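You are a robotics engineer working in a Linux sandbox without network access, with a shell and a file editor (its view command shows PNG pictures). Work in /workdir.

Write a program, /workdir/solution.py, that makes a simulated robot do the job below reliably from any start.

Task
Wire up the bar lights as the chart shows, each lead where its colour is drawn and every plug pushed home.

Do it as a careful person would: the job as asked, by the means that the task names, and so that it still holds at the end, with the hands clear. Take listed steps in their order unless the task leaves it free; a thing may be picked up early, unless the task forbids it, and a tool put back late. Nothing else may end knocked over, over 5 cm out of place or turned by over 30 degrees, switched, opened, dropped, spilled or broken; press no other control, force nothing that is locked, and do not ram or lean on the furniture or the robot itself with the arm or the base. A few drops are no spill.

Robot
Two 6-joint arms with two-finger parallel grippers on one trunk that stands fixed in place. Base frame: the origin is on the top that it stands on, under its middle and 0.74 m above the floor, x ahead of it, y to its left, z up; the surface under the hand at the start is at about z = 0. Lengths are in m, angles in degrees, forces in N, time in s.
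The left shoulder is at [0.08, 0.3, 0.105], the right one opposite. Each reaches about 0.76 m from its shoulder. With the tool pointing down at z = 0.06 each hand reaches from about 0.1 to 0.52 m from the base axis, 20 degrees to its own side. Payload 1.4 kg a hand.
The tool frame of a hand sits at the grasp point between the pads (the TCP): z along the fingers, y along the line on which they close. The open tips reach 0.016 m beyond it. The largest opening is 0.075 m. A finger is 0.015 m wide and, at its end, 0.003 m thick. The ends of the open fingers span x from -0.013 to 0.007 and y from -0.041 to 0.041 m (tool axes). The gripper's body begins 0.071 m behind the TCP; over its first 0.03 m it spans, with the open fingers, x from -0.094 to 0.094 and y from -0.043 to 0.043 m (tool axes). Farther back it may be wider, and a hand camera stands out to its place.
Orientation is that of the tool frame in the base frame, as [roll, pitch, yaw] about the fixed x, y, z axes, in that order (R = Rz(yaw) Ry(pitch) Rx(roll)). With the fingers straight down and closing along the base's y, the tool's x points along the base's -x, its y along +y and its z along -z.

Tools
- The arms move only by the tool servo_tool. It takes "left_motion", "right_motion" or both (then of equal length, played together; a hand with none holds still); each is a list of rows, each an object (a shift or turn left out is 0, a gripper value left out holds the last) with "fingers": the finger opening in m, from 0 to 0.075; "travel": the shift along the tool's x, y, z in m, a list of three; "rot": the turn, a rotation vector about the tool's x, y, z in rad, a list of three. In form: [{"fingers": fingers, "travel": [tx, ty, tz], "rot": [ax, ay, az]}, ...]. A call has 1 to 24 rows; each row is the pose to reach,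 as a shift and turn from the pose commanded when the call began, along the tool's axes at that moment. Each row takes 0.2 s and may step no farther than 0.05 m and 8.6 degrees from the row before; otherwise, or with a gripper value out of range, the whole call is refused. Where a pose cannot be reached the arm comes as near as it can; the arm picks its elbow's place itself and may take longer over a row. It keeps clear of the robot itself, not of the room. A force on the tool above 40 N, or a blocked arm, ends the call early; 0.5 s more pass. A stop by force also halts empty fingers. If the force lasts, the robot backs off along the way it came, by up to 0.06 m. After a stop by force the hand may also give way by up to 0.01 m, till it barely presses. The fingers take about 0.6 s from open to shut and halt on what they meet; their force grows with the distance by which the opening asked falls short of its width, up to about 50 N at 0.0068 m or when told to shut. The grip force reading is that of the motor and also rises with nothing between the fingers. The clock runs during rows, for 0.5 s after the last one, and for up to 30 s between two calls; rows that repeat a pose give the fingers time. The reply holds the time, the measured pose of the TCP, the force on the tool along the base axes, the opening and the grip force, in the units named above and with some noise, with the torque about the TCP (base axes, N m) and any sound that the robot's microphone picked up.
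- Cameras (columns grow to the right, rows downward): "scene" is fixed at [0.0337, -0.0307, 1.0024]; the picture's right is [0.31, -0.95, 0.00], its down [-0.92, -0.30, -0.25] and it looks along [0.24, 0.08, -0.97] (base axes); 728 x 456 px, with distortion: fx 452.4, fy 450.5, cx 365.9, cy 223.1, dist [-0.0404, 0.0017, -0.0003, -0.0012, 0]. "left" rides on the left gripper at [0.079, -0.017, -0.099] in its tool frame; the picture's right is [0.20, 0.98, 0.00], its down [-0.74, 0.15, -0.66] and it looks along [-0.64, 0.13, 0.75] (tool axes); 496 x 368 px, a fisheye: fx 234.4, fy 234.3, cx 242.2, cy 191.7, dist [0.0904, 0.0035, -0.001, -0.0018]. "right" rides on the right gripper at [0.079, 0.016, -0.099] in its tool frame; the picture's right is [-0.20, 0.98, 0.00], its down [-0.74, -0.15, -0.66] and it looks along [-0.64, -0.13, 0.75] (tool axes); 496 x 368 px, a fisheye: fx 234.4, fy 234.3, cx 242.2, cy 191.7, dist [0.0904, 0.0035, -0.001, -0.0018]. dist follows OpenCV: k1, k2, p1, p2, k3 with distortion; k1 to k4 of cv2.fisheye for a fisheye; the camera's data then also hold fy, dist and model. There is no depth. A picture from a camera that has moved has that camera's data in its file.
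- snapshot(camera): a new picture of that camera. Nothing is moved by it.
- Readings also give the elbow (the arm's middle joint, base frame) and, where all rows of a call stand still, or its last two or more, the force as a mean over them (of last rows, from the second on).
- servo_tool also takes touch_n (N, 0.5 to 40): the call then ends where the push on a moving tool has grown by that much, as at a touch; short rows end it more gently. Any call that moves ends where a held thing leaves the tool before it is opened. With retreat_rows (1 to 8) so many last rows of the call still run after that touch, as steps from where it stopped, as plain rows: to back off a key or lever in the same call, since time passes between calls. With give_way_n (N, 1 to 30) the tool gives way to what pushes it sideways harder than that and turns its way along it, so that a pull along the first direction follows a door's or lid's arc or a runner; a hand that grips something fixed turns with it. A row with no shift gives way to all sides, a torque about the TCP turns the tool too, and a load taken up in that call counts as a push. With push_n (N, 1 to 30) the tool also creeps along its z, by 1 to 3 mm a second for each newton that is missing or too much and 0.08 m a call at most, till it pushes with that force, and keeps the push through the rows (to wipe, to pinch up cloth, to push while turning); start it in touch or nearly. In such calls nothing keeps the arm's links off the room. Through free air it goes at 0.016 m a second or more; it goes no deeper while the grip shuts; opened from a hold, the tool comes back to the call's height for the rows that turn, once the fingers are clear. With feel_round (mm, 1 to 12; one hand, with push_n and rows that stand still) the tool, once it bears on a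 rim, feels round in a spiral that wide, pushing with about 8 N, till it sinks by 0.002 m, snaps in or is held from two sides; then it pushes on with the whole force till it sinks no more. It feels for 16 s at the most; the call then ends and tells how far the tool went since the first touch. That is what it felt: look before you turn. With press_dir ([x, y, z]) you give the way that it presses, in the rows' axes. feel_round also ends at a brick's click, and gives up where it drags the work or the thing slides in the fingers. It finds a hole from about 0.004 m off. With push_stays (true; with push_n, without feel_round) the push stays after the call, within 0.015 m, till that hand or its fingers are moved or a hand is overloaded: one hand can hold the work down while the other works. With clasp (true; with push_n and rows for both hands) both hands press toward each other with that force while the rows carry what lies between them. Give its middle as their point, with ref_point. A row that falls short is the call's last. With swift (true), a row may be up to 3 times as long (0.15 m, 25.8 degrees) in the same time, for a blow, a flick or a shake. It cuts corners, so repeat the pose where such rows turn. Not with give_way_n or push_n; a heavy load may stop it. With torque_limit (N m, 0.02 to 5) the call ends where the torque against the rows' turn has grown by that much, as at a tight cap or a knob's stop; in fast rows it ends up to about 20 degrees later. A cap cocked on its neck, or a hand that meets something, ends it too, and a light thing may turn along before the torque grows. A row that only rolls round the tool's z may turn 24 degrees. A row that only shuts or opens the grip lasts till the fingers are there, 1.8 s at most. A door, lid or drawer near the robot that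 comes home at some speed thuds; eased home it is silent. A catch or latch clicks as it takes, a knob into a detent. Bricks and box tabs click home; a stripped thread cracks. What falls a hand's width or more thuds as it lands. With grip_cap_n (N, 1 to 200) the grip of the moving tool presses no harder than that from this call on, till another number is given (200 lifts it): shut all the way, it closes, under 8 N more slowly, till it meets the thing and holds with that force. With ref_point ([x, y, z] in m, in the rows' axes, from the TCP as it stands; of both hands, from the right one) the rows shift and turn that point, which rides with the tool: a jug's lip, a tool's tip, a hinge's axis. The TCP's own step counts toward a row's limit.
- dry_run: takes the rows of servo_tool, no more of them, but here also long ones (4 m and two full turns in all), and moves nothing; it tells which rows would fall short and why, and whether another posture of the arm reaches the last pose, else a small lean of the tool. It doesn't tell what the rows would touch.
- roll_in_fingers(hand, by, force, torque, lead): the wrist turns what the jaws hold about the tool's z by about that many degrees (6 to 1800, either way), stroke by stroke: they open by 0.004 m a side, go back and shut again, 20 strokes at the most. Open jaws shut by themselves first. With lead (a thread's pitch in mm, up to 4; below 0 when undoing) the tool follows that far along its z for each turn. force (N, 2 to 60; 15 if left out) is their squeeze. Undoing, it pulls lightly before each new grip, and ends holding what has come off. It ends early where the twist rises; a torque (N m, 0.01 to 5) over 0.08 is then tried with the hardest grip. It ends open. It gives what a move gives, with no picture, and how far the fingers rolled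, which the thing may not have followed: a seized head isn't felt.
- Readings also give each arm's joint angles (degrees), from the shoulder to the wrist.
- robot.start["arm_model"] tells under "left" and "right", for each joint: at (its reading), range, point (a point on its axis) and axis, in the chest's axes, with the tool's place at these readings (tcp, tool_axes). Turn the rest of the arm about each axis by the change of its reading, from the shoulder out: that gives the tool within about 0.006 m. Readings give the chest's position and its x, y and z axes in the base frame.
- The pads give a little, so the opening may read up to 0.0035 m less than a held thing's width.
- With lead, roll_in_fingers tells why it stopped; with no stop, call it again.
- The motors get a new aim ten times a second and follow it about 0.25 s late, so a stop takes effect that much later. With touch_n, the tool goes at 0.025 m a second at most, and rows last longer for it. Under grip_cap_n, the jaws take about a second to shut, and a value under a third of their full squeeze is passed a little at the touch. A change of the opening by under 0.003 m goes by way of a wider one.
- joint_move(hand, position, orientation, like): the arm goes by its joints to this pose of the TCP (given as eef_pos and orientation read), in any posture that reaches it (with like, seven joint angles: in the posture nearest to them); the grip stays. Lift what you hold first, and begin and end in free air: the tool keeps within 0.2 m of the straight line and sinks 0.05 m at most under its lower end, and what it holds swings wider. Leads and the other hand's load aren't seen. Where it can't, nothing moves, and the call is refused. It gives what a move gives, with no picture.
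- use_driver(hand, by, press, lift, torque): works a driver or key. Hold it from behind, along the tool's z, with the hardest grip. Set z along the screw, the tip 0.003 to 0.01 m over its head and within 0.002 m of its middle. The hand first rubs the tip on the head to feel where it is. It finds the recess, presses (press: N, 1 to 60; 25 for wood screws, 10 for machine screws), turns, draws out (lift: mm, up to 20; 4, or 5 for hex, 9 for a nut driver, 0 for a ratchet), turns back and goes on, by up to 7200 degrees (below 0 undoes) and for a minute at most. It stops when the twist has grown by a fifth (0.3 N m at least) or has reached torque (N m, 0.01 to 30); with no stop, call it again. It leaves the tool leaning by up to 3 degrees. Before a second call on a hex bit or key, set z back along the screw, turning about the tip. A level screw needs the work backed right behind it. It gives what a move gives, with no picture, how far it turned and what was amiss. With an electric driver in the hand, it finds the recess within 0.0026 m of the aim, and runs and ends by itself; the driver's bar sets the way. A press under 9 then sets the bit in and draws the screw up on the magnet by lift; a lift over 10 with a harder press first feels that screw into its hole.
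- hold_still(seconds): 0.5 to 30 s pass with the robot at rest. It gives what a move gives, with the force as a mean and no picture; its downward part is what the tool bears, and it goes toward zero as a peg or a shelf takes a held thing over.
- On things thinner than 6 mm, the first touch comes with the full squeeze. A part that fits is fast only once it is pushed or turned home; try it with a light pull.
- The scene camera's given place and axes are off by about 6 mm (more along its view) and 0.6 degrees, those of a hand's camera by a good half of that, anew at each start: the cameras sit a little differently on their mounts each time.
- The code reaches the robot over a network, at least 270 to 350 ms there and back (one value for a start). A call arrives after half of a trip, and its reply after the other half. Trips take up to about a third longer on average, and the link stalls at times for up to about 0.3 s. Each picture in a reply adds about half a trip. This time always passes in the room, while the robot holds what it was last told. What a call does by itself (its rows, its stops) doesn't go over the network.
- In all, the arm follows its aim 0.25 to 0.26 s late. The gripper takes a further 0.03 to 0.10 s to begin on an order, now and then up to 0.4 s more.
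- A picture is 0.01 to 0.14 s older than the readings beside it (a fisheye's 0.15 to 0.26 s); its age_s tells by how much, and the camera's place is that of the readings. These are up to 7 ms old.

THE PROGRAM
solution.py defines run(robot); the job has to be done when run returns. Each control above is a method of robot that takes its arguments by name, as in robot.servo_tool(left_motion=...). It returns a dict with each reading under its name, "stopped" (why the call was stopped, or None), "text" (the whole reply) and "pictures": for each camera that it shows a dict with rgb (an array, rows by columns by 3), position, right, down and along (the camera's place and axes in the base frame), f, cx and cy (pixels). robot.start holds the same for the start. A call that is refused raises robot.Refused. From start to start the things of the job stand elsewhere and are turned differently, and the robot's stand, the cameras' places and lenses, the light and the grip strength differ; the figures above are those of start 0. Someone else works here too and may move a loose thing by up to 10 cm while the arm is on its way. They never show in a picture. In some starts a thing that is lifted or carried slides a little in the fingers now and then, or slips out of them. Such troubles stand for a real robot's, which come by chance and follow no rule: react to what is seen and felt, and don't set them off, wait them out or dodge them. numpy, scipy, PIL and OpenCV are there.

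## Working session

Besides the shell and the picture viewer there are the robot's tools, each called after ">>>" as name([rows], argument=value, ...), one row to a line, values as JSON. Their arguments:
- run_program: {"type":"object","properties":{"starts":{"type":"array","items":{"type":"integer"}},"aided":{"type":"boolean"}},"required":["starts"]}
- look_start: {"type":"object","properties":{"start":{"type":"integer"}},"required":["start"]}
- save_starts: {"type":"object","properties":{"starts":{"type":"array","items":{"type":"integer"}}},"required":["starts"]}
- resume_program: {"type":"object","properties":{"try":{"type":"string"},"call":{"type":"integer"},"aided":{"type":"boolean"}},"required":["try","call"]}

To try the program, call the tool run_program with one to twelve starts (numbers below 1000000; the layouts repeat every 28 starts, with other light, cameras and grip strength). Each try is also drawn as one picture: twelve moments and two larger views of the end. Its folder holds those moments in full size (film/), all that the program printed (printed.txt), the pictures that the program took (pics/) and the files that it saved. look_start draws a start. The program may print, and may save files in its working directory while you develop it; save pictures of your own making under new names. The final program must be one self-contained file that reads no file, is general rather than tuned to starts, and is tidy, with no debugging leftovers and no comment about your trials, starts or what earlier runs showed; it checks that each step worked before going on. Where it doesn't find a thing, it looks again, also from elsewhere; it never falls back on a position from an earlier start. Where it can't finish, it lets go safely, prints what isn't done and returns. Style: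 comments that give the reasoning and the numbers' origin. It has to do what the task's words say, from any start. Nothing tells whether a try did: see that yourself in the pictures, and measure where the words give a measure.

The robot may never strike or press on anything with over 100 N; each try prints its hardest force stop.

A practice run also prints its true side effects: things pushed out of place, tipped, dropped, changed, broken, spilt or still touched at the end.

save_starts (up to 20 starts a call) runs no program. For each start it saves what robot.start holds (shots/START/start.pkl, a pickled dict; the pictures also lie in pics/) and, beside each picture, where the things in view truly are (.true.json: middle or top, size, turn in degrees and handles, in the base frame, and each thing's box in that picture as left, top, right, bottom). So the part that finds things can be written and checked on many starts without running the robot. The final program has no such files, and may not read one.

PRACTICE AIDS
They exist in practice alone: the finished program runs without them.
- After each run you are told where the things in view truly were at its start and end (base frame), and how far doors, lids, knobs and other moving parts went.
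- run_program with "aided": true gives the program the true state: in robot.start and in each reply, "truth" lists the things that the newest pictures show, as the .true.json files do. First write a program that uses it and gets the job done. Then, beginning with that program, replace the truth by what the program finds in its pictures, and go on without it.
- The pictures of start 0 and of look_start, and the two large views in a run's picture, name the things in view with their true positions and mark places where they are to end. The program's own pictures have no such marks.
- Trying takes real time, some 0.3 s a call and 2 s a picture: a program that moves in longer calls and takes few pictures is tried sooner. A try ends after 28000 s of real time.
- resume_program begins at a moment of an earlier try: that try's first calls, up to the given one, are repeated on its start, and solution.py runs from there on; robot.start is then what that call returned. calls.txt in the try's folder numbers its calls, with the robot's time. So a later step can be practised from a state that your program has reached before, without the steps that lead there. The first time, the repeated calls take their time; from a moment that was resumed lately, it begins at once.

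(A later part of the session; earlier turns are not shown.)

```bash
        hand.held = None
        hand.aim_p, hand.aim_R = hand.read_p, hand.read_R
        hand.fingers(max(hand.gap, 0.024))
        p, R = hand.pose
        rise = 0.07 - (p + R @ FINGERTIP)[2]
        if rise > 0.005:
            hand.move((p + rise * unit(Z - R[:, 1] * R[2, 1]), R))

    # ---------------------------------------------------------- looking

    def survey(self):
        """Calibrate both arms, and find the sockets, their colours on the chart, and the plugs."""
        views = [hand.adopt(View(self.robot.start['pictures'][hand.name])) for hand in self.hands]
        for shift in ([0, 0, 0], [-0.03, 0.04, 0.01], [0.01, 0.08, 0.02]):
            for hand in self.hands:
                for pose in SURVEY:
                    self.go_to(hand, *np.add(pose[:3], shift), *pose[3:])
                    views.append(hand.look())
                    keep(views[-1], 'survey') #DEV
            explained = calibrate(self.hands, views)
            places = find_sockets(views) if explained > 0.6 else None
            colours = read_chart(views, places[:, 0].mean()) if places is not None else None
            note('survey', explained, places, colours, [h.errors for h in self.hands]) #DEV
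            if colours:
                break
            views = views[-2 * len(SURVEY):]
        else:
            raise Setback("the sockets and the chart couldn't be made out")
        self.sockets = [Socket(*each) for each in zip(range(8), places, colours)]
        self.front_x = np.median(places[:, 0])
        for first, last, left, right, crown in DEVICES:
            x, _, z = places[first:last + 1].mean(0)
            low = np.array([x, places[last, 1] - right, -0.1])
            high = np.array([x + 0.12, places[first, 1] + left, z + ABOVE_SOCKET])
            self.devices += [(low, high)] + [(low + 0.012 * X, high + crown * Z)] * (crown > 0)
        self.devices.append((np.array([self.front_x + 0.11, -1, -0.1]), np.array([2, 1, 0.3])))
        for view in views:
            if view.tool_R[2, 2] < -0.8:
                self.notice(view)

    def look(self, hand):
        view = hand.look()
        keep(view, 'look') #DEV
        self.notice(view)
        return view

    def notice(self, view):
        """Bring what is known of the loose plugs up to date with a view."""
        self.views = [view] + self.views[:15]
        for colour in {s.colour for s in self.sockets if not s.filled}:
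            decoys = [s.place - 0.014 * X for s in self.sockets if s.filled and s.colour == colour]
            if view.held and view.held.colour == colour:
                decoys.append(view.tool_p + view.tool_R @ view.held.centre)
            seen = [plug for plug in plugs_on_table(view, colour, self.front_x)
                    if clearance(plug.centre, self.devices) > 0.003
                    and all(np.linalg.norm(np.cross(unit(plug.centre - view.p), decoy - view.p)) > 0.016
                            for decoy in decoys)]
            for old in [plug for plug in self.loose if plug.colour == colour]:
                again = [plug for plug in seen if np.linalg.norm(plug.centre - old.centre) < 0.012]
                distance = np.linalg.norm(old.centre - view.p)
                if again and distance > max(0.2, np.linalg.norm(old.centre - old.view.p)):
                    seen.remove(again[0])                        # it was seen from nearer before
                    continue
                score, shown = plug_scores(view, colour, old.centre[None], old.axis[None])
                if again or (distance < 0.3 and shown[0] > 0.95 and score[0] < 0.2):
                    self.loose.remove(old)
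            self.loose += seen
        note('   loose', *[f'{p.colour[0]}({p.centre[0]*1000:.0f},{p.centre[1]*1000:.0f},{p.heading:.0f}|{p.score:.2f})' for p in self.loose]) #DEV

    def loose_plugs(self, colour):
        """The likeliest plugs of a colour, no more than it has empty sockets."""
        wanted = sum(s.colour == colour and not s.filled for s in self.sockets)
        return sorted((p for p in self.loose if p.colour == colour), key=lambda p: -p.score)[:wanted]

    def search(self, colour, count=1):
        """Look over the table until so many plugs of a colour are known."""
        for hand in sorted(self.hands, key=lambda hand: hand is not self.working):
            for pose in SEARCH:
                if len(self.loose_plugs(colour)) >= count:
                    return
                self.go_to(hand, *pose)
                self.look(hand)

    def clutter(self, points, plug=None):
        """For each point on the table, how surely a lead other than this plug's body is there, by the
        newest picture that shows it. 0.05 stands for a place that no picture shows."""
        flat = points.reshape(-1, 3)
        flat = np.vstack([flat, np.zeros((-len(flat) % 100, 3))]).reshape(-1, 100, 3)
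        known = np.full((len(COLOURS),) + flat.shape[:2], np.nan)
        for view in self.views:
            way = flat - view.p
            shown = (view.sample(free_part(view), flat) > 0.9) & (np.linalg.norm(way, axis=-1) < 0.33)
            shown &= unit(way)[..., 2] < -0.45
            behind = np.zeros(shown.shape, bool)
            if plug:
                for k in np.linspace(-0.012, 0.012, 7):
                    behind |= np.linalg.norm(np.cross(unit(way), plug.centre + k * plug.axis - view.p),
                                             axis=-1) < BODY_RADIUS + 0.0025
            for values, colour in zip(known, COLOURS):
                fresh = shown & np.isnan(values)
                if fresh.any() and not (view.held and view.held.colour == colour):
                    values[fresh] = ((view.sample(colour_map(view, colour), flat) > 0.5) & ~behind)[fresh]
            if not np.isnan(known[:, flat.any(-1)]).any():
                break
        return np.nan_to_num(known, nan=0.05).max(0).ravel()[:points.size // 3].reshape(points.shape[:-1])

    # ---------------------------------------------------------- picking up and laying down

    def way_in(self, hand, socket, held):
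        """The tool's axes in which this hand can push that plug into a socket, or None. Rolling the
        hand about the plug brings sockets on the far side within reach."""
        for roll in (0, 10, 20, 30):
            R = levelled(held, 0, -roll * hand.side)
            p = socket.place - R @ held.front
            if (held.axis[0] < 0 and hand.reach(p, R, 5.0, 52.0) is not None
                    and clearance(p + hand.points(0.014)[:-3 if hand.held else None] @ R.T, self.devices) > 0.001):
                return R
        return None

    def choose_grip(self, plug, socket):
        """The hand and grip that take a plug most safely, if possible so as to serve its socket."""
        serves = {hand: socket is not None and self.way_in(hand, socket, plain_hold(plug.colour)) is not None
                  for hand in self.hands}
        best, solids = (np.inf, None, None), self.solids()
        for cost, plain, style in self.styles:
            if cost >= best[0]:
                break
            grip = Grip(plug, *style)
            cost += sum(0.4 + 0.6 * (style == tried) for where, tried in self.failed
                        if np.linalg.norm(where - plug.centre) < 0.015 and tried[0] == style[0])
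            stages = [(grip.pose(height), gap) for height, gap in
                      ((0, grip.gap), (0.02, grip.gap), (0.04, grip.gap), (HOVER, grip.gap + 0.016))]
            rooms = {hand: min(clearance(p + hand.points(gap) @ R.T, solids) for (p, R), gap in stages)
                     for hand in self.hands}
            if max(rooms.values()) < 0.001:
                continue
            cost += 3 * min(1.0, 6 * self.clutter(grip.swept(), plug).mean())
            for hand, room in rooms.items():
                total = (cost + (plain and not serves[hand]) + 150 * max(0.007 - room, 0)
                         + 0.1 * (hand is not self.working) + 0.5 * max(-plug.centre[1] * hand.side, 0))
                if room > 0.001 and total < best[0] and all(
                        hand.reach(*stages[k][0]) is not None for k in (0, -1)):
                    best = total, hand, grip
        if best[1] is None:
            raise Setback('no hand can get at the plug')
        note('  grip', best[1].name, best[2].style, round(best[0], 2)) #DEV
        return best[1:]

    def pick_up(self, plug, socket):
        """Take a loose plug, judged afresh from right above it. Returns the hand that holds it."""
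        for look in range(4):
            hand, grip = self.choose_grip(plug, socket)
            (p, R), (now_p, now_R) = grip.pose(HOVER), hand.pose
            if look and np.linalg.norm(p - now_p) < 0.02 and np.linalg.norm(turn_of(R @ now_R.T)) < 0.25:
                break
            self.travel(hand, p, R, grip.gap + 0.016)
            view = self.look(hand)
            seen = [p for p in self.loose if p.view is view and p.colour == plug.colour]
            if plug in self.loose:
                self.loose.remove(plug)
            if not seen or min(np.linalg.norm(p.centre - plug.centre) for p in seen) > 0.04:
                raise Setback("the plug isn't where it was")
            plug = min(seen, key=lambda p: np.linalg.norm(p.centre - plug.centre))
        else:
            raise Setback('no steady view of the plug')
        self.failed.append((plug.centre, grip.style))            # struck out again below
        hand.move(grip.pose(0.045), grip.pose(0.016), gap=grip.gap)
        show(hand, 'low') #DEV
        lag = grip.pose(0.016)[0] - hand.pose[0]

        # A second view from lower down gives the plug's height, and so the table's, as this arm has it.
        def pose_of(d):
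            return plug.centre + d[:3], unit(along_heading(plug.heading + d[3]) + d[4] * Z)

        low = hand.look()
        keep(low, 'low') #DEV
        params, share = fit_outline([plug.view, low], plug.colour, pose_of, [0.004, 0.004, 0.003, 5, 0.02])
        note('   stereo', params[:3] * 1000, params[3:], share, pose_of(params)[0] * 1000) #DEV
        if fit_outline([low], plug.colour, lambda d: pose_of(params + d), [0.001] * 3 + [2, 0.01])[1] < 0.3:
            raise Setback('the plug has moved')
        self.loose.remove(plug)
        plug = Plug(plug.colour, *pose_of(params))
        grip = Grip(Plug(plug.colour, plug.centre, along_heading(plug.heading)), *grip.style)

        # The fingertips bear lightly on the table, so that the pads reach below the plug's middle.
        sink, lag = 0.002 + max(params[2], 0), lag * [1, 1, 0]
        p, R = grip.pose(-sink)
        hand.move((p + lag, R), step=0.007)
        show(hand, 'down') #DEV
        note('   tip', (hand.pose[0] + hand.pose[1] @ FINGERTIP) * 1000, 'off', (hand.pose[0] - grip.pose(0)[0]) * 1000) #DEV
        if (hand.pose[0] - grip.pose(0)[0])[2] > 0.007:
            raise Setback('the fingers landed on something')
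        if grip.style[2]:
            hand.move((grip.pose(-sink, 0.013)[0] + lag, R), gap=0.016)
        hand.fingers(0.0)
        show(hand, 'shut') #DEV
        if not 0.009 < hand.gap < 0.0135:                        # the pads give up to 3.5 mm
            raise Setback("the fingers didn't close on the plug's body alone")
        self.failed.pop()
        p, R = hand.pose
        hand.held = Plug(plug.colour, R.T @ (plug.centre - p) * [1, 0, 1], unit(R.T @ plug.axis * [1, 0, 1]))
        note('   hold', (hand.held.centre - plain_hold('red').centre) @ attitude(0, LEAN).T * 1000, np.degrees(np.arctan2(hand.held.axis[2], -hand.held.axis[0]))) #DEV
        hand.move((p + HOVER * grip.up, R), step=0.015)
        show(hand, 'lifted') #DEV
        self.check_hold(hand)
        return hand

    def choose_spot(self, hand, socket):
        """A bare place on the table where this hand can lay its plug so that a hand which serves the
        socket can take it with the plain grip. Returns the tool's pose there."""
        held, (p, R) = hand.held, hand.pose
        takers = [each for each in self.hands if self.way_in(each, socket, plain_hold(held.colour)) is not None]
        spots = [Plug(held.colour, np.array([self.front_x - back, y, BODY_RADIUS]), along_heading(heading))
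                 for back in np.arange(0.1, 0.23, 0.02) for y in np.arange(-0.3, 0.31, 0.02)
                 for heading in range(-120, 121, 30)]
        centres, axes = np.array([s.centre for s in spots]), np.array([s.axis for s in spots])
        along, across = (a.reshape(-1, 1) for a in np.meshgrid(np.arange(-0.032, 0.033, 0.004),
                                                               np.arange(-0.024, 0.025, 0.006)))
        area = centres[:, None] + along * axes[:, None] + across * np.cross(Z, axes)[:, None] - 0.004 * Z
        costs = (np.linalg.norm(centres - p, axis=1) + np.linalg.norm(centres - socket.place, axis=1)
                 + 0.3 * np.abs(centres[:, 1]) + 0.05 * (1 - axes[:, 0]) + 6 * self.clutter(area).mean(1))
        for other in self.loose:
            costs += np.linalg.norm(centres - other.centre, axis=1) < 0.055
        for other in self.sockets:                               # the lead is 0.55 m long
            if other.filled and other.colour == held.colour:
                costs += 2 * (np.linalg.norm(centres - other.place, axis=1) > 0.4)
        for k in np.argsort(costs):
            spot = spots[k]
            R = levelled(held, spot.heading)
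            p = spot.centre - R @ held.centre
            # The taker has to manage even if the cable turns the plug a little.
            if (all(hand.reach(p + height * Z, R) is not None for height in (0, HOVER))
                    and clearance(p + hand.points(0.03) @ R.T, self.solids()) > 0.008
                    and any(all(taker.reach(*Grip(spot, GRIP_AT, LEAN, 0, skew, 0.03).pose(height)) is not None
                                for skew, height in ((-25, HOVER), (25, HOVER), (0, 0))) for taker in takers)):
                note('  spot', spot.centre, spot.heading, round(costs[k], 2)) #DEV
                return p, R
        raise Setback('no place to lay the plug down')

    def lay_down(self, hand, socket):
        """Put the held plug on a bare spot. Returns it as it is then seen to lie."""
        for look in range(3):
            p, R = self.choose_spot(hand, socket)
            now_p, now_R = hand.pose
            if look and np.linalg.norm(p + HOVER * Z - now_p) < 0.03 and np.linalg.norm(turn_of(R @ now_R.T)) < 0.2:
                break
            self.travel(hand, p + HOVER * Z, R)
            self.look(hand)
        hand.move((p + 0.02 * Z, R), (p + 0.008 * Z, R), (p - 0.002 * Z, R), step=0.015)
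        show(hand, 'laid') #DEV
        held, hand.held = hand.held, None
        hand.fingers(0.03)
        hand.move((p + HOVER * Z, R), gap=0.04)
        self.look(hand)
        near = [plug for plug in self.loose if plug.colour == held.colour
                and np.linalg.norm(plug.centre - p - R @ held.centre) < 0.04]
        if not near:
            raise Setback("the plug isn't where it was laid")
        return max(near, key=lambda plug: plug.score)

    # ---------------------------------------------------------- plugging in

    def line_up(self, hand, socket):
        """Hold the plug beside and above its socket, where the camera sees both, and measure both
        there, so that what is left of the arm's errors cancels. Returns the socket's place as this
        arm has it, or None if the plug doesn't sit well in the fingers."""
        place, measured = None, False
        for aside in (0.024, -0.03, 0.065, -0.065):
            R = self.way_in(hand, socket, hand.held)
            if R is None:
                return None
            up = np.cross(X, R[:, 1])
            p = (socket.place - (PIN_LENGTH[socket.colour] + 0.022) * X + 0.028 * Z
                 + aside * hand.side * Y - R @ hand.held.front)
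            if hand.reach(p, R) is None:
                continue
            self.travel(hand, p, R)
            view = self.look(hand)
            held = measure_held(view, hand.held)
            if held:
                hand.held, measured = held, True
            ray = ring_ray(view, socket.place)
            if ray is not None:
                place = view.p + ray * (socket.place[0] - view.p[0]) / ray[0]
                note('   ring', (place - socket.place) * 1000) #DEV
            if measured and place is not None:
                break
        if not measured or self.way_in(hand, socket, hand.held) is None:
            return None
        return socket.place if place is None else place

    def shortfall(self, hand, place):
        """From the held plug's shoulder to where it is when home."""
        p, R = hand.pose
        return place - p - R @ hand.held.front

    def find_hole(self, hand, socket, place):
        """Lead the pin into the socket. Returns whether it is in."""
        pin, R = PIN_LENGTH[socket.colour], self.way_in(hand, socket, hand.held)
        home = place - R @ hand.held.front
        # Friction makes the hand trail its aim by a steady 1 to 3 mm as long as it keeps going the
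        # same way. So it comes in short steps, and that lag is measured and added to the aim.
        lag = np.zeros(3)
        for away, gain in ((0.016, 0.0), (0.0105, 0.9), (0.006, 0.5), (0.002, 0.4)):
            hand.move((home + lag - (pin + away) * X, R), step=0.012)
            lag += gain * (self.shortfall(hand, place) - (pin + away) * X)
            note('    near', away, (self.shortfall(hand, place) - pin * X) * 1000) #DEV
            self.check_hold(hand)
        touch = home + lag - (pin - 0.004) * X
        # The hole's chamfer takes a pin from 2 mm off. If that fails, the tip circles on the face.
        circling = [(touch + 0.00028 * (k + 8) * np.array([0, np.cos(0.8 * k), np.sin(0.8 * k)]), R, X)
                    for k in range(16)]
        for search in ([], circling):
            if search:
                hand.press([(touch, R, 0 * X)] + search, place)
            hand.press([(touch, R, 0 * X), (touch + 0.002 * X, R, X)], place, 0.004)
            note('    touch', (self.shortfall(hand, place) - pin * X) * 1000, hand.force) #DEV
            hand.press([(home + lag, R, 3 * X), (home + lag, R, 6 * X)], place, 0.012)
            note('    6N', (self.shortfall(hand, place) - pin * X) * 1000, hand.force, hand.snapped) #DEV
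            # With 6 N on it, a pin that stands on the face reads as up to 4 mm deep, as the arm flexes.
            if hand.snapped or self.shortfall(hand, place)[0] < pin - 0.006:
                return True
        hand.press([(touch, R, 0 * X), (home - (pin + 0.015) * X, R, 0 * X)], place)
        return False

    def push_home(self, hand, socket, place):
        """Push until the socket snaps, which takes about 15 N; then let go and rise. Returns how far
        the plug is then seen to stand out, or None if it isn't in the socket."""
        R = self.way_in(hand, socket, hand.held)
        home = place - R @ hand.held.front - self.shortfall(hand, place) * [0, 1, 1]
        for force in (12, 17, 22, 27):
            if hand.snapped or not hand.press([(home, R, force * X)], place):
                break
            note('    push', force, self.shortfall(hand, place) * 1000, hand.force, hand.snapped, np.degrees(turn_of(hand.pose[1] @ R.T))) #DEV
        hand.press([(home, R, 0 * X)], place, 0.03)
        note('    eased', self.shortfall(hand, place) * 1000, hand.force, hand.snapped) #DEV
        hand.held = None
        hand.aim_p, hand.aim_R = hand.read_p, hand.read_R
        hand.fingers(0.026)
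        p, R = hand.pose
        up = np.cross(X, R[:, 1])
        hand.move((p + 0.02 * up - 0.003 * X, R), (p + 0.045 * up + 0.015 * Z - 0.003 * X, R))
        hand.fingers(0.05)
        socket.filled = True
        return standing_out(self.look(hand), socket.colour, place)

    def push_again(self, socket, short):
        """Take hold of a plug that stands out of its socket and push it home."""
        held = plain_hold(socket.colour)
        for hand in sorted(self.hands, key=lambda hand: -hand.side * socket.place[1]):
            R = self.way_in(hand, socket, held)
            if R is not None:
                p, up = socket.place - short * X - R @ held.front, np.cross(X, R[:, 1])
                self.travel(hand, p + 0.05 * up, R, 0.028)
                hand.move((p + 0.012 * up, R))
                hand.move((2 * p + 0.012 * up - hand.pose[0], R), step=0.007)
                hand.fingers(0.0)
                if hand.gap < 0.009:
                    raise Setback("the fingers didn't close on the plug in its socket")
                hand.held, hand.snapped = held, False
                return self.push_home(hand, socket, socket.place)
        return short

    def connect(self, plug, socket):
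        """Bring a plug to a socket and push it home, laying it down on the way as often as needed."""
        for _ in range(4):
            hand = self.pick_up(plug, socket)
            for _ in range(3):
                place = self.line_up(hand, socket)
                if place is None:
                    break
                hand.snapped = False
                if self.find_hole(hand, socket, place):
                    short = self.push_home(hand, socket, place)
                    for _ in range(2):
                        if short is not None and (short > 0.004 or not hand.snapped and short > 0.001):
                            short = self.push_again(socket, short)
                    if short is None and not hand.snapped:
                        socket.filled = False
                        raise Setback("the plug didn't stay in the socket")
                    return
            plug = self.lay_down(hand, socket)
        raise Setback("the plug wouldn't go in")

    # ---------------------------------------------------------- the order of the work

    def socket_for(self, plug):
        """Of a lead's two sockets, the plug that goes first takes the one on the side that its cable
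        comes from; the other plug then passes in front of it and the lead makes no loop."""
        empty = [s for s in self.sockets if s.colour == plug.colour and not s.filled]
        return min(empty, key=lambda s: (s.tries > TRIES, s.place[1] * plug.axis[1]))

    def under(self, socket, plug):
        """Another loose plug that would end up beneath the one in this socket, if any."""
        for colour in COLOURS:
            for other in self.loose_plugs(colour):
                if (other is not plug and other.centre[0] > self.front_x - 0.075
                        and abs(other.centre[1] - socket.place[1]) < 0.04):
                    return other
        return None

    def next_step(self, colours):
        """Deal with one plug. Those nearest to the devices go first, before cables hang over them."""
        plugs = [plug for colour in colours for plug in self.loose_plugs(colour)]
        plug = max(plugs, key=lambda plug: plug.centre[0] - 0.03 * self.socket_for(plug).tries)
        plug = self.under(self.socket_for(plug), plug) or plug
        socket = self.socket_for(plug)
        socket.tries += 1
        note(f'== {socket} try {socket.tries} plug', plug.centre, plug.heading, 'socket', socket.place) #DEV
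        if self.under(socket, plug) and socket.tries < 3:
            self.lay_down(self.pick_up(plug, None), socket)
        else:
            self.connect(plug, socket)

    def inspect(self):
        """Look at every plug from above, and push again any that stands out."""
        view = None
        for socket in self.sockets:
            if not socket.filled:
                continue
            short = None
            for aside in (-0.025, 0.03):
                y = socket.place[1] + aside
                if view is None or abs(view.p[1] - socket.place[1]) > 0.05 or aside > 0:
                    hand = self.hands[int(y < 0)]
                    self.travel(hand, np.array([self.front_x - 0.02, y, 0.115]),
                                attitude(0, 20, -10 * hand.side * (abs(y) < 0.1)), WIDE)
                    view = self.look(hand)
                short = standing_out(view, socket.colour, socket.place)
                if short is not None and short < 0.004:
                    break
            if short is not None and short >= 0.004:
                short, view = self.push_again(socket, short), None
            socket.filled = short is not None
            socket.short = short

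    def wire_up(self):
        self.survey()
        for colour in COLOURS:
            self.search(colour)
        for _ in range(3):
            while True:
                wanted = [s for s in self.sockets if not s.filled and s.tries <= TRIES]
                if not wanted:
                    break
                try:
                    colours = {s.colour for s in wanted if self.loose_plugs(s.colour)}
                    unseen = [s for s in wanted if s.colour not in colours and (s.tries < 2 or not colours)]
                    if unseen:
                        unseen[0].tries += 1
                        self.search(unseen[0].colour)
                    else:
                        self.next_step(colours)
                except Setback as setback:
                    print(f'Trying again: {setback}.')
                    note('!! SETBACK', setback) #DEV
                    if self.working:
                        self.let_go(self.working)
                        self.look(self.working)
            self.inspect()
            if all(s.filled or s.tries > TRIES for s in self.sockets):
                return


TRIES = 8


def run(robot):
    job = Job(robot)
    try:
        job.wire_up()
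    except (Setback, robot.Refused) as trouble:
        print(f'Gave up: {trouble}.')
    if job.working:
        job.let_go(job.working)
        job.park(job.working)
    if not job.sockets:
        print('Not done: no lead is plugged in.')
    for socket in job.sockets:
        if not socket.filled:
            print(f'Not done: {socket} has no plug pushed home.')
EOF
cat > src/d2_chart.py <<'EOF'


def read_chart(views, front_x):
    return ['red', 'green', 'red', 'green', 'blue', 'yellow', 'yellow', 'blue']
EOF
cat > src/z_dev.py <<'EOF'


import pickle, time, traceback
TXT=open('log.txt','w',buffering=1); LOGF=open('log.pkl','wb'); NV=[0]; RB=[None]; NC=[0]
np.set_printoptions(precision=3,suppress=True,linewidth=250)
def note(*a): print(*[x.round(1) if isinstance(x,np.ndarray) and np.abs(x).max()>1.5 else (round(float(x),3) if isinstance(x,float) else x) for x in a],file=TXT)
def show(h,tag):
    r=h.reply; p,R=h.pose
    note(f"  {tag:7s} t={r['t']} c={NC[0]} p={(p*1000).round(1)} lag={((h.aim_p-h.read_p)*1000).round(1)} F={h.force} gap={h.gap}")
def keep(v,tag):
    d={k:x for k,x in v.__dict__.items() if k not in('hand','free','colour_maps','held','rgb')}
    d['held']=v.held and (v.held.colour,v.held.centre,v.held.axis); d['png']=cv2.imencode('.png',v.rgb)[1]
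    pickle.dump(dict(tag=tag,hand=v.hand.name,errors=v.hand.errors,call=NC[0],**d),LOGF); LOGF.flush()
    if tag!='survey': note(f'  [view {NV[0]} {v.hand.name[0]} {tag} c={NC[0]}]',v.tool_p*1000)
    NV[0]+=1
class _Spy:
    def __init__(s,r): s.r=r; s.start=r.start; s.Refused=r.Refused
    def snapshot(s,**k): NC[0]+=1; return s.r.snapshot(**k)
    def servo_tool(s,**k):
        NC[0]+=1; r=s.r.servo_tool(**k)
        ex=[f'{a}' if b is True or a.startswith('heard') else f'{a}: {b}' for a,b in r.items() if a not in('text','truth','pictures','t','stops so far') and b is not None and not a.startswith(('left_','right_','chest','stopped in')) and 'allow a turn' not in a]
        if ex: note('      ** call',NC[0],r['t'],str(ex)[:260])
        return r
_run=run
def run(robot):
    pickle.dump(robot.start,open('start.pkl','wb')); t=time.time()
    try: _run(_Spy(robot))
    except Exception: note(traceback.format_exc()); raise
    finally: note('END real',time.time()-t,'cpu',time.process_time())
EOF
sed -i '1i import itertools\n' src/a_geom.py
cat > tools/mk.sh <<'EOF'
#!/bin/bash
cd /workdir; F="src/a_geom.py src/0_const.py src/b_hand.py src/c_calib.py src/d_vision.py src/d2_chart.py src/e_job.py"
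if [ "$1" = final ]; then cat $F | grep -v '#DEV$' > solution.py; else cat $F src/z_dev.py $1 > solution.py; fi
python3 -m py_compile solution.py && (python3 -m pyflakes solution.py 2>/dev/null | grep -v "redefinition" | head)
EOF
tools/mk.sh; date
```

```text
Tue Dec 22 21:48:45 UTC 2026
```

>>> run_program(starts=[0,14])

```text
start 0: the program ran to its end; ended at 4950 s after 2814 calls; force stops 1, the hardest at 40 N; side effects: none; picture: runs/012_start0/film.png
truly, at the start (base frame, m): red lead middle [0.38, -0.183, 0.002]; red plug middle [0.317, -0.052, 0.007], turned -176.0 degrees; red plug middle [0.356, -0.028, 0.007], turned 95.0 degrees; green lead middle [0.226, 0.167, 0.002]; green plug middle [0.238, 0.012, 0.007], turned -180.0 degrees; green plug middle [0.283, 0.022, 0.007], turned 18.0 degrees; yellow lead middle [0.393, 0.276, 0.002]; yellow plug middle [0.368, 0.132, 0.007], turned 150.0 degrees; yellow plug middle [0.413, 0.12, 0.007], turned 112.0 degrees; blue lead middle [0.221, -0.208, 0.002]; blue plug middle [0.184, -0.058, 0.007], turned 177.0 degrees; blue plug middle [0.23, -0.054, 0.007], turned 12.0 degrees; wiring chart middle [0.678, 0.002, 0.133], turned -89.0 degrees
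truly, at the end (base frame, m): red lead middle [0.192, 0.041, 0.009]; red plug middle [0.347, 0.01, 0.008], turned 48.0 degrees; red plug middle [0.308, 0.168, 0.007], turned 122.0 degrees; green lead middle [0.275, -0.023, 0.006]; green plug middle [0.353, -0.102, 0.007], turned -73.0 degrees; green plug middle [0.199, -0.162, 0.008], turned -125.0 degrees; yellow lead middle [0.199, -0.125, 0.006]; yellow plug middle [0.297, -0.217, 0.007], turned -151.0 degrees; yellow plug middle [0.298, 0.011, 0.007], turned -23.0 degrees; blue lead middle [0.273, -0.093, 0.006]; blue plug middle [0.148, -0.027, 0.007], turned 12.0 degrees; blue plug middle [0.356, 0.071, 0.01], turned -89.0 degrees
plug wouldn't go in.
Trying again: no place to lay the plug down.
Trying again: no place to lay the plug down.
Trying again: no place to lay the plug down.
Trying again: no place to lay the plug down.
Trying again: no place to lay the plug down.
Trying again: no place to lay the plug down.
Trying again: no place to lay the plug down.
Trying again: no place to lay the plug down.
Trying again: no place to lay the plug down.
Trying again: no place to lay the plug down.
Trying again: the plug wouldn't go in.
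Trying again: the plug wouldn't go in.
Trying again: the plug wouldn't go in.
Trying again: the plug wouldn't go in.
Trying again: the plug wouldn't go in.
Trying again: the fingers landed on something.
Trying again: no place to lay the plug down.
Trying again: no place to lay the plug down.
Trying again: no place to lay the plug down.
Trying again: no place to lay the plug down.
Trying again: no place to lay the plug down.
Trying again: the plug wouldn't go in.
Trying again: no place to lay the plug down.
Trying again: the plug wouldn't go in.
Trying again: no place to lay the plug down.
Trying again: the plug wouldn't go in.
Trying again: the plug wouldn't go in.
Trying again: the plug wouldn't go in.
Trying again: the plug wouldn't go in.
Trying again: the plug wouldn't go in.
Trying again: the plug wouldn't go in.
Trying again: the plug wouldn't go in.
Trying again: the plug wouldn't go in.
Trying again: no place to lay the plug down.
Trying again: the plug wouldn't go in.
Trying again: the plug wouldn't go in.
Trying again: the plug wouldn't go in.
Trying again: the plug wouldn't go in.
Trying again: the plug wouldn't go in.
Trying again: the plug wouldn't go in.
Trying again: the plug wouldn't go in.
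Trying again: the plug wouldn't go in.
Trying again: the plug wouldn't go in.
Trying again: the plug wouldn't go in.
Trying again: no place to lay the plug down.
Trying again: the plug wouldn't go in.
Trying again: the plug wouldn't go in.
Not done: socket 1 from the left (red) has no plug pushed home.
Not done: socket 2 from the left (green) has no plug pushed home.
Not done: socket 3 from the left (red) has no plug pushed home.
Not done: socket 4 from the left (green) has no plug pushed home.
Not done: socket 5 from the left (blue) has no plug pushed home.
Not done: socket 6 from the left (yellow) has no plug pushed home.
Not done: socket 7 from the left (yellow) has no plug pushed home.
Not done: socket 8 from the left (blue) has no plug pushed home.

start 14: the program ran to its end; ended at 3878 s after 2181 calls; force stops 0; side effects: none; picture: runs/012_start14/film.png
truly, at the start (base frame, m): red lead middle [0.396, -0.268, 0.002]; red plug middle [0.363, -0.126, 0.007], turned 172.0 degrees; red plug middle [0.406, -0.111, 0.007], turned 82.0 degrees; green lead middle [0.198, 0.179, 0.002]; green plug middle [0.196, 0.023, 0.007], turned 175.0 degrees; green plug middle [0.242, 0.029, 0.007], turned 12.0 degrees; yellow lead middle [0.338, 0.161, 0.002]; yellow plug middle [0.342, 0.007, 0.007], turned -175.0 degrees; yellow plug middle [0.387, 0.015, 0.007], turned 47.0 degrees; blue lead middle [0.191, -0.319, 0.002]; blue plug middle [0.2, -0.166, 0.007], turned 160.0 degrees; blue plug middle [0.245, -0.175, 0.007], turned -5.0 degrees; wiring chart middle [0.669, -0.065, 0.133], turned -89.0 degrees
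truly, at the end (base frame, m): red lead middle [0.25, -0.042, 0.006]; red plug middle [0.309, 0.094, 0.006], turned 143.0 degrees; red plug middle [0.318, 0.082, 0.006], turned -32.0 degrees; green lead middle [0.153, 0.104, 0.002]; green plug middle [0.123, -0.091, 0.007], turned 4.0 degrees; green plug middle [0.331, 0.175, 0.006], turned -55.0 degrees; yellow lead middle [0.264, -0.057, 0.006]; yellow plug middle [0.295, -0.191, 0.007], turned 54.0 degrees; yellow plug middle [0.369, -0.091, 0.01], turned -54.0 degrees; blue lead middle [0.262, -0.114, 0.009]; blue plug middle [0.143, -0.009, 0.007], turned 71.0 degrees; blue plug middle [0.352, -0.028, 0.007], turned 93.0 degrees
's body alone.
Trying again: the fingers didn't close on the plug's body alone.
Trying again: no steady view of the plug.
Trying again: no steady view of the plug.
Trying again: no hand can get at the plug.
Trying again: no hand can get at the plug.
Trying again: no hand can get at the plug.
Trying again: no hand can get at the plug.
Trying again: no hand can get at the plug.
Trying again: no hand can get at the plug.
Trying again: no hand can get at the plug.
Trying again: no hand can get at the plug.
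Trying again: the plug wouldn't go in.
Trying again: the plug wouldn't go in.
Trying again: the plug wouldn't go in.
Trying again: the fingers landed on something.
Trying again: the plug wouldn't go in.
Trying again: the plug wouldn't go in.
Trying again: no place to lay the plug down.
Trying again: the plug wouldn't go in.
Trying again: no place to lay the plug down.
Trying again: the plug wouldn't go in.
Trying again: no place to lay the plug down.
Trying again: no place to lay the plug down.
Trying again: no place to lay the plug down.
Trying again: no place to lay the plug down.
Trying again: no place to lay the plug down.
Trying again: no place to lay the plug down.
Trying again: the plug wouldn't go in.
Trying again: the fingers landed on something.
Trying again: the plug wouldn't go in.
Trying again: the fingers landed on something.
Trying again: the plug wouldn't go in.
Trying again: the plug isn't where it was.
Trying again: the plug wouldn't go in.
Trying again: no place to lay the plug down.
Trying again: no place to lay the plug down.
Trying again: no place to lay the plug down.
Trying again: no steady view of the plug.
Trying again: no steady view of the plug.
Trying again: no steady view of the plug.
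Trying again: the plug wouldn't go in.
Trying again: the plug wouldn't go in.
Trying again: the plug wouldn't go in.
Trying again: the plug wouldn't go in.
Trying again: the plug wouldn't go in.
Trying again: the plug wouldn't go in.
Not done: socket 1 from the left (red) has no plug pushed home.
Not done: socket 2 from the left (green) has no plug pushed home.
Not done: socket 3 from the left (red) has no plug pushed home.
Not done: socket 4 from the left (green) has no plug pushed home.
Not done: socket 5 from the left (blue) has no plug pushed home.
Not done: socket 6 from the left (yellow) has no plug pushed home.
Not done: socket 7 from the left (yellow) has no plug pushed home.
Not done: socket 8 from the left (blue) has no plug pushed home.
```

```bash
cd /workdir; tail -1 runs/012_start0/log.txt;  tail -1 runs/012_start14/log.txt; head -70 runs/012_start0/log.txt | cut -c1-230
```

```text
END real 8044.69 cpu 1497.805
END real 6102.121 cpu 1278.188
survey 0.89 [[ 0.449  0.339  0.037]
 [ 0.45   0.224  0.036]
 [ 0.45   0.107  0.036]
 [ 0.45   0.055  0.036]
 [ 0.449  0.003  0.038]
 [ 0.449 -0.049  0.037]
 [ 0.449 -0.175  0.037]
 [ 0.449 -0.3    0.039]] ['red', 'green', 'red', 'green', 'blue', 'yellow', 'yellow', 'blue'] [array([ 0.001, -0.005,  0.005, -0.053, -0.003,  0.039, -0.001, -0.002, -0.003,  0.004,  0.003, -0.008,  0.034,  0.049,  0.031,  0.   , 
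   loose y(366,133,-106|0.94)
   loose y(366,133,-106|0.94)
   loose y(366,133,-106|0.94)
   loose y(366,133,-106|0.94) r(355,-29,122|0.87)
   loose y(366,133,-106|0.94) r(355,-29,122|0.87)
   loose y(366,133,-106|0.94) y(413,117,-101|0.81) r(318,-53,121|0.94) r(357,-30,121|0.94)
   loose y(413,117,-101|0.81) r(318,-53,121|0.94) r(357,-30,121|0.94) y(365,132,-106|0.93) g(281,23,-77|0.94) g(236,12,-77|0.94) b(229,-57,95|0.89) b(183,-62,95|0.89)
   loose y(413,117,-101|0.81) r(318,-53,121|0.94) r(357,-30,121|0.94) y(365,132,-106|0.93) g(281,23,-77|0.94) g(236,12,-77|0.94) b(182,-60,96|0.89) b(228,-56,95|0.89)
   loose y(413,117,-101|0.81) r(318,-53,121|0.94) r(357,-30,121|0.94) y(365,132,-106|0.93) g(281,23,-77|0.94) g(236,12,-77|0.94) b(182,-60,96|0.89) b(228,-56,95|0.89)
   loose r(318,-53,121|0.94) r(357,-30,121|0.94) y(365,132,-106|0.93) g(281,23,-77|0.94) g(236,12,-77|0.94) b(182,-60,96|0.89) b(228,-56,95|0.89) y(409,122,-107|0.90)
   loose r(318,-53,121|0.94) r(357,-30,121|0.94) y(365,132,-106|0.93) g(281,23,-77|0.94) g(236,12,-77|0.94) b(182,-60,96|0.89) b(228,-56,95|0.89) y(409,122,-107|0.90)
   loose r(318,-53,121|0.94) r(357,-30,121|0.94) y(365,132,-106|0.93) g(281,23,-77|0.94) g(236,12,-77|0.94) b(182,-60,96|0.89) b(228,-56,95|0.89) y(409,122,-107|0.90)
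   loose r(318,-53,121|0.94) r(357,-30,121|0.94) y(365,132,-106|0.93) g(281,23,-77|0.94) g(236,12,-77|0.94) b(182,-60,96|0.89) b(228,-56,95|0.89) y(409,122,-107|0.90)
   loose r(318,-53,121|0.94) r(357,-30,121|0.94) y(365,132,-106|0.93) g(281,23,-77|0.94) g(236,12,-77|0.94) y(409,122,-107|0.90) b(182,-58,96|0.94) b(227,-54,95|0.94)
   loose r(318,-53,121|0.94) r(357,-30,121|0.94) y(365,132,-106|0.93) g(281,23,-77|0.94) g(236,12,-77|0.94) y(409,122,-107|0.90) b(182,-58,96|0.94) b(227,-54,95|0.94)
   loose r(318,-53,121|0.94) r(357,-30,121|0.94) y(365,132,-106|0.93) g(281,23,-77|0.94) g(236,12,-77|0.94) y(409,122,-107|0.90) b(182,-58,96|0.94) b(227,-54,95|0.94)
== socket 6 from the left (yellow) try 1 plug [0.409 0.122 0.006] -107.044 socket [ 0.449 -0.049  0.037]
  grip left (-0.01, 35.0, 12, 18, 0.03) 1.15
  [view 18 l look c=40] [392.9 135.   80.2]
   loose r(318,-53,121|0.94) r(357,-30,121|0.94) g(281,23,-77|0.94) g(236,12,-77|0.94) b(182,-58,96|0.94) b(227,-54,95|0.94) y(364,130,-105|0.94) y(409,119,-107|0.94)
  grip left (-0.01, 35.0, 0, 18, 0.03) 0.4
  low     t=70.2 c=41 p=[411.4 131.1  36.6] lag=[-1.5  1.5 -4. ] F=[ 0.9 -0.2  1.7] gap=0.0299
  [view 19 l low c=42] [410.1 131.1  36.9]
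   stereo [ 1.7 -4.3 -3. ] [-1.069  0.026] 0.667 [410.2 114.5   3.5]
  down    t=72.4 c=43 p=[411.8 130.1  17.1] lag=[-1.4 -0.3 -5.5] F=[-2.3  0.7  3.9] gap=0.0303
   tip [411.9 125.9   0.5] off [-0.   1.8  3.4]
  shut    t=73.6 c=44 p=[409.9 129.9  16.9] lag=[ 0.6 -0.1 -5.3] F=[-0.6  0.3  2.4] gap=0.0113
   hold [ 1.2  0.  -3.3] 33.839
  lifted  t=75.5 c=45 p=[409.4 131.3  72.9] lag=[ 0.5 -1.3  4. ] F=[-0.2 -0.1 -2.5] gap=0.0113
  spot [0.349 0.04  0.006] 0.0 0.28
  [view 20 l look c=47] [334.4  39.9  81.5]
   loose g(236,12,-77|0.94) b(182,-58,96|0.94) b(227,-54,95|0.94) y(381,97,-37|0.94) r(316,-52,121|0.89) r(354,-28,122|0.87) g(282,24,-76|0.72)
  spot [0.349 0.04  0.006] 0.0 0.23
  laid    t=84.5 c=48 p=[333.9  39.5  19.5] lag=[ 0.2  0.5 -1.5] F=[1.1 0.2 1.3] gap=0.0112
  [view 21 l look c=51] [333.5  41.5  76. ]
   loose g(236,12,-77|0.94) b(182,-58,96|0.94) b(227,-54,95|0.94) y(349,36,-51|0.94) y(384,95,-41|0.93) r(316,-52,121|0.89) r(355,-28,122|0.87) g(282,24,-76|0.94)
  grip left (-0.01, 35.0, 0, 0, 0.03) 0.0
  [view 22 l look c=53] [338.9  46.5  78.6]
   loose g(236,12,-77|0.94) b(182,-58,96|0.94) r(316,-52,121|0.89) r(355,-28,122|0.87) y(348,36,-51|0.95) y(382,95,-40|0.94) g(281,23,-76|0.95) b(228,-57,95|0.88)
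  grip left (-0.01, 35.0, 0, 0, 0.03) 0.0
  low     t=92.9 c=54 p=[339.2  45.8  34.7] lag=[-0.6  1.3 -2.1] F=[-2.3  1.9  1.9] gap=0.0304
  [view 23 l low c=55] [338.7  46.2  34.7]
   stereo [ 0.361 -0.314 -0.29 ] [-0.032 -0.008] 0.867 [348.   35.9   6.2]
  down    t=95.0 c=56 p=[339.   47.3  18.1] lag=[-0.4  0.8 -3.8] F=[-0.9  1.2  3.8] gap=0.0304
   tip [341.7  44.1   1.4] off [-0.1  0.5  1.7]
  shut    t=96.4 c=57 p=[337.9  45.8  17.9] lag=[ 0.7  2.4 -3.6] F=[-0.2 -1.1  1. ] gap=0.0117
   hold [-0.1  0.  -1.6] 35.85
  lifted  t=98.3 c=58 p=[336.2  47.1  73.8] lag=[ 1.8 -1.3  4.2] F=[-0.4  0.7 -1.6] gap=0.0117
  spot [ 0.269 -0.1    0.006] 0.0 0.39
  [view 24 l look c=60] [254.6 -99.2  76.5]
   loose r(316,-52,121|0.89) r(355,-28,122|0.87) y(382,95,-40|0.94) g(281,23,-76|0.95) y(397,75,-16|0.90) g(240,15,-74|0.92) b(186,-56,96|0.94) b(232,-53,96|0.92)
  spot [ 0.289 -0.12   0.006] 0.0 0.29
  laid    t=107.9 c=61 p=[ 273.9 -121.8   19.4] lag=[ 1.2  1.7 -3.6] F=[ 0.  -2.5  1.2] gap=0.0117
  [view 25 l look c=64] [ 274.8 -118.9   73.4]
   loose r(316,-52,121|0.89) r(355,-28,122|0.87) y(382,95,-40|0.94) g(281,23,-76|0.95) y(397,75,-16|0.90) g(240,15,-74|0.92) b(186,-56,96|0.94) y(395,61,11|0.93) y(291,-134,-45|0.93) b(233,-51,96|0.78)
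  grip left (-0.01, 35.0, 0, 0, 0.03) 0.07
  [view 26 l look c=66] [ 279.4 -123.7   76.6]
   loose r(355,-28,122|0.87) y(382,95,-40|0.94) g(281,23,-76|0.95) y(397,75,-16|0.90) g(240,15,-74|0.92) b(186,-56,96|0.94) y(395,61,11|0.93) b(233,-51,96|0.78) y(287,-135,-45|0.94) r(316,-52,120|0.88)
  grip left (-0.01, 35.0, 0, 0, 0.03) 0.07
  low     t=116.0 c=67 p=[ 278.2 -124.1   35.9] lag=[-1.  -1.1 -3.4] F=[ 0.2 -1.1  1.2] gap=0.0295
  [view 27 l low c=68] [ 277.1 -124.3   35.8]
   stereo [ 0.823 -1.371 -1.222] [-0.463  0.023] 0.55 [ 288.1 -136.5    5.3]
```

```bash
cd /workdir; df -h . | tail -1; du -sh runs/012*; rm -rf runs/012*/pics; cat > tools/stat.py <<'EOF'
import re,sys,numpy as np,collections
np.set_printoptions(precision=1,suppress=True,linewidth=200)
def nums(s): return [float(x) for x in re.findall(r'-?\d+\.?\d*(?:e-?\d+)?',s)]
for f in sys.argv[1:]:
    L=open(f).read().split('\n'); hand=None; R=collections.defaultdict(list); spot=None
    for i,l in enumerate(L):
        if l.startswith('  grip'): hand=l.split()[1]; st=nums(l)
        if l.startswith('   stereo'): n=nums(l); R['stereo dxyz,dh,tilt,share '+hand].append(n[:4]+[n[4]*57,n[5]*100,n[8]])
        if l.startswith('   tip') and st[1]==35 and st[2]==0: n=nums(l); R['tipz, off, Fz '+hand].append([n[2]]+n[3:6]+[nums(L[i-1].split('F=')[1])[2]])
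        if l.startswith('   hold') and st[1]==35 and st[2]==0 and st[0]==-0.01 and st[3]<90: R['hold '+hand].append(nums(l))
        if l.startswith('  shut'): R['gap'].append([nums(l)[-1]*1000])
    print(f)
    for k,v in sorted(R.items()): v=np.array(v); print(' ',k,len(v),'med',np.median(v,0),'p10',np.percentile(v,10,0),'p90',np.percentile(v,90,0))
    print(' ',collections.Counter(l for l in L if l.startswith('!!')).most_common())
    print(' ',collections.Counter(re.sub(r'[\d.]+','',l)[:150] for l in L if '** call' in l).most_common(6))
EOF
mv tools/stat.py tools/stats.py; python3 tools/stats.py runs/012*/log.txt
```

```text
/dev/vda        252G  2.5G   79G   3% /
439M	runs/012_start0
352M	runs/012_start14
runs/012_start0/log.txt
  gap 196 med [11.5] p10 [11.2] p90 [11.7]
  hold left 49 med [-0.6  0.  -1.9 36.4] p10 [-1.7  0.  -3.6 34. ] p90 [ 0.5  0.  -0.4 37.2]
  hold right 142 med [-0.4  0.  -1.8 36.8] p10 [-1.7  0.  -3.5 34.7] p90 [ 0.6  0.  -0.3 38. ]
  stereo dxyz,dh,tilt,share left 53 med [-0.2 -0.   0.3  0.2 -1.1 83.3  6.8] p10 [-1.8 -1.5 -2.2 -1.  -1.8 67.   4.3] p90 [ 2.   0.9  1.9  0.5  1.  88.3  8.4]
  stereo dxyz,dh,tilt,share right 145 med [ 0.   0.2  0.1 -0.3 -1.4 85.   6.6] p10 [-1.6 -0.3 -1.5 -0.7 -2.8 70.7  5. ] p90 [ 1.9  2.6  2.3  0.3  0.7 88.3  8.8]
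  tipz, off, Fz left 50 med [1.8 0.1 0.3 1.9 3.5] p10 [ 1.1 -0.7 -1.   0.4  0.9] p90 [3.8 0.8 1.  3.5 6.8]
  tipz, off, Fz right 144 med [ 2.4  0.  -0.1  2.   1.9] p10 [ 1.  -0.8 -1.3  0.3  0.5] p90 [3.6 1.3 1.2 4.2 5.6]
  [("!! SETBACK the plug wouldn't go in", 41), ('!! SETBACK no place to lay the plug down', 26), ("!! SETBACK the plug isn't where it was", 2), ('!! SETBACK the fingers landed on something', 2), ('!! SETBACK no steady view of the plug', 1)]
  [('      ** call   ["stopped: stopped in row  (left hand): the force on the tool changed by as much as was asked; the commanded pose now lies on the row\'', 6), ('      ** call   ["stopped: stopped in row  (right hand): the force on the tool changed by as much as was asked; the commanded pose now lies on the row', 3), ("      ** call   ['stopped: stopped in row  (right hand): the force on the tool passed its limit at  N (the readings are from after the stop); the comm", 1)]
runs/012_start14/log.txt
  gap 144 med [11.5] p10 [11.3] p90 [11.8]
  hold left 48 med [ 0.   0.  -2.2 37.2] p10 [-1.2  0.  -5.  36. ] p90 [ 0.6  0.  -1.3 38. ]
  hold right 76 med [-0.2  0.  -2.2 37.1] p10 [-1.5  0.  -4.3 34.1] p90 [ 0.8  0.  -0.5 38.1]
  stereo dxyz,dh,tilt,share left 57 med [ 1.9  0.5 -1.4  0.2 -1.7 80.   5.1] p10 [ 0.8 -3.  -3.3 -0.9 -2.3 70.   3.2] p90 [ 4.4  1.4 -0.6  0.4 -0.4 87.3  5.9]
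  stereo dxyz,dh,tilt,share right 93 med [ 2.6  0.  -1.7 -0.3 -1.7 85.   4.8] p10 [ 0.3 -1.  -2.9 -0.7 -2.4 67.   3.6] p90 [ 4.4  2.2 -0.1  0.3  0.9 88.3  6.4]
  tipz, off, Fz left 55 med [ 0.9 -0.2 -0.5  2.4  1.6] p10 [ 0.  -1.1 -1.5  1.3  0.3] p90 [3.6 0.8 0.7 5.4 4.4]
  tipz, off, Fz right 88 med [ 0.8 -0.1  0.6  2.5  2. ] p10 [-0.5 -1.1 -0.8  0.4  0.7] p90 [3.1 0.7 1.4 4.8 5.6]
  [("!! SETBACK the plug wouldn't go in", 28), ('!! SETBACK no place to lay the plug down', 19), ('!! SETBACK no hand can get at the plug', 9), ('!! SETBACK the fingers landed on something', 6), ('!! SETBACK no steady view of the plug', 5), ("!! SETBACK the plug isn't where it was", 2), ("!! SETBACK the fingers didn't close on the plug's body alone", 2)]
  [('      ** call   ["stopped: stopped in row  (left hand): the force on the tool changed by as much as was asked; the commanded pose now lies on the row\'', 1), ('      ** call   ["stopped: stopped in row  (right hand): the force on the tool changed by as much as was asked; the commanded pose now lies on the row', 1)]
```

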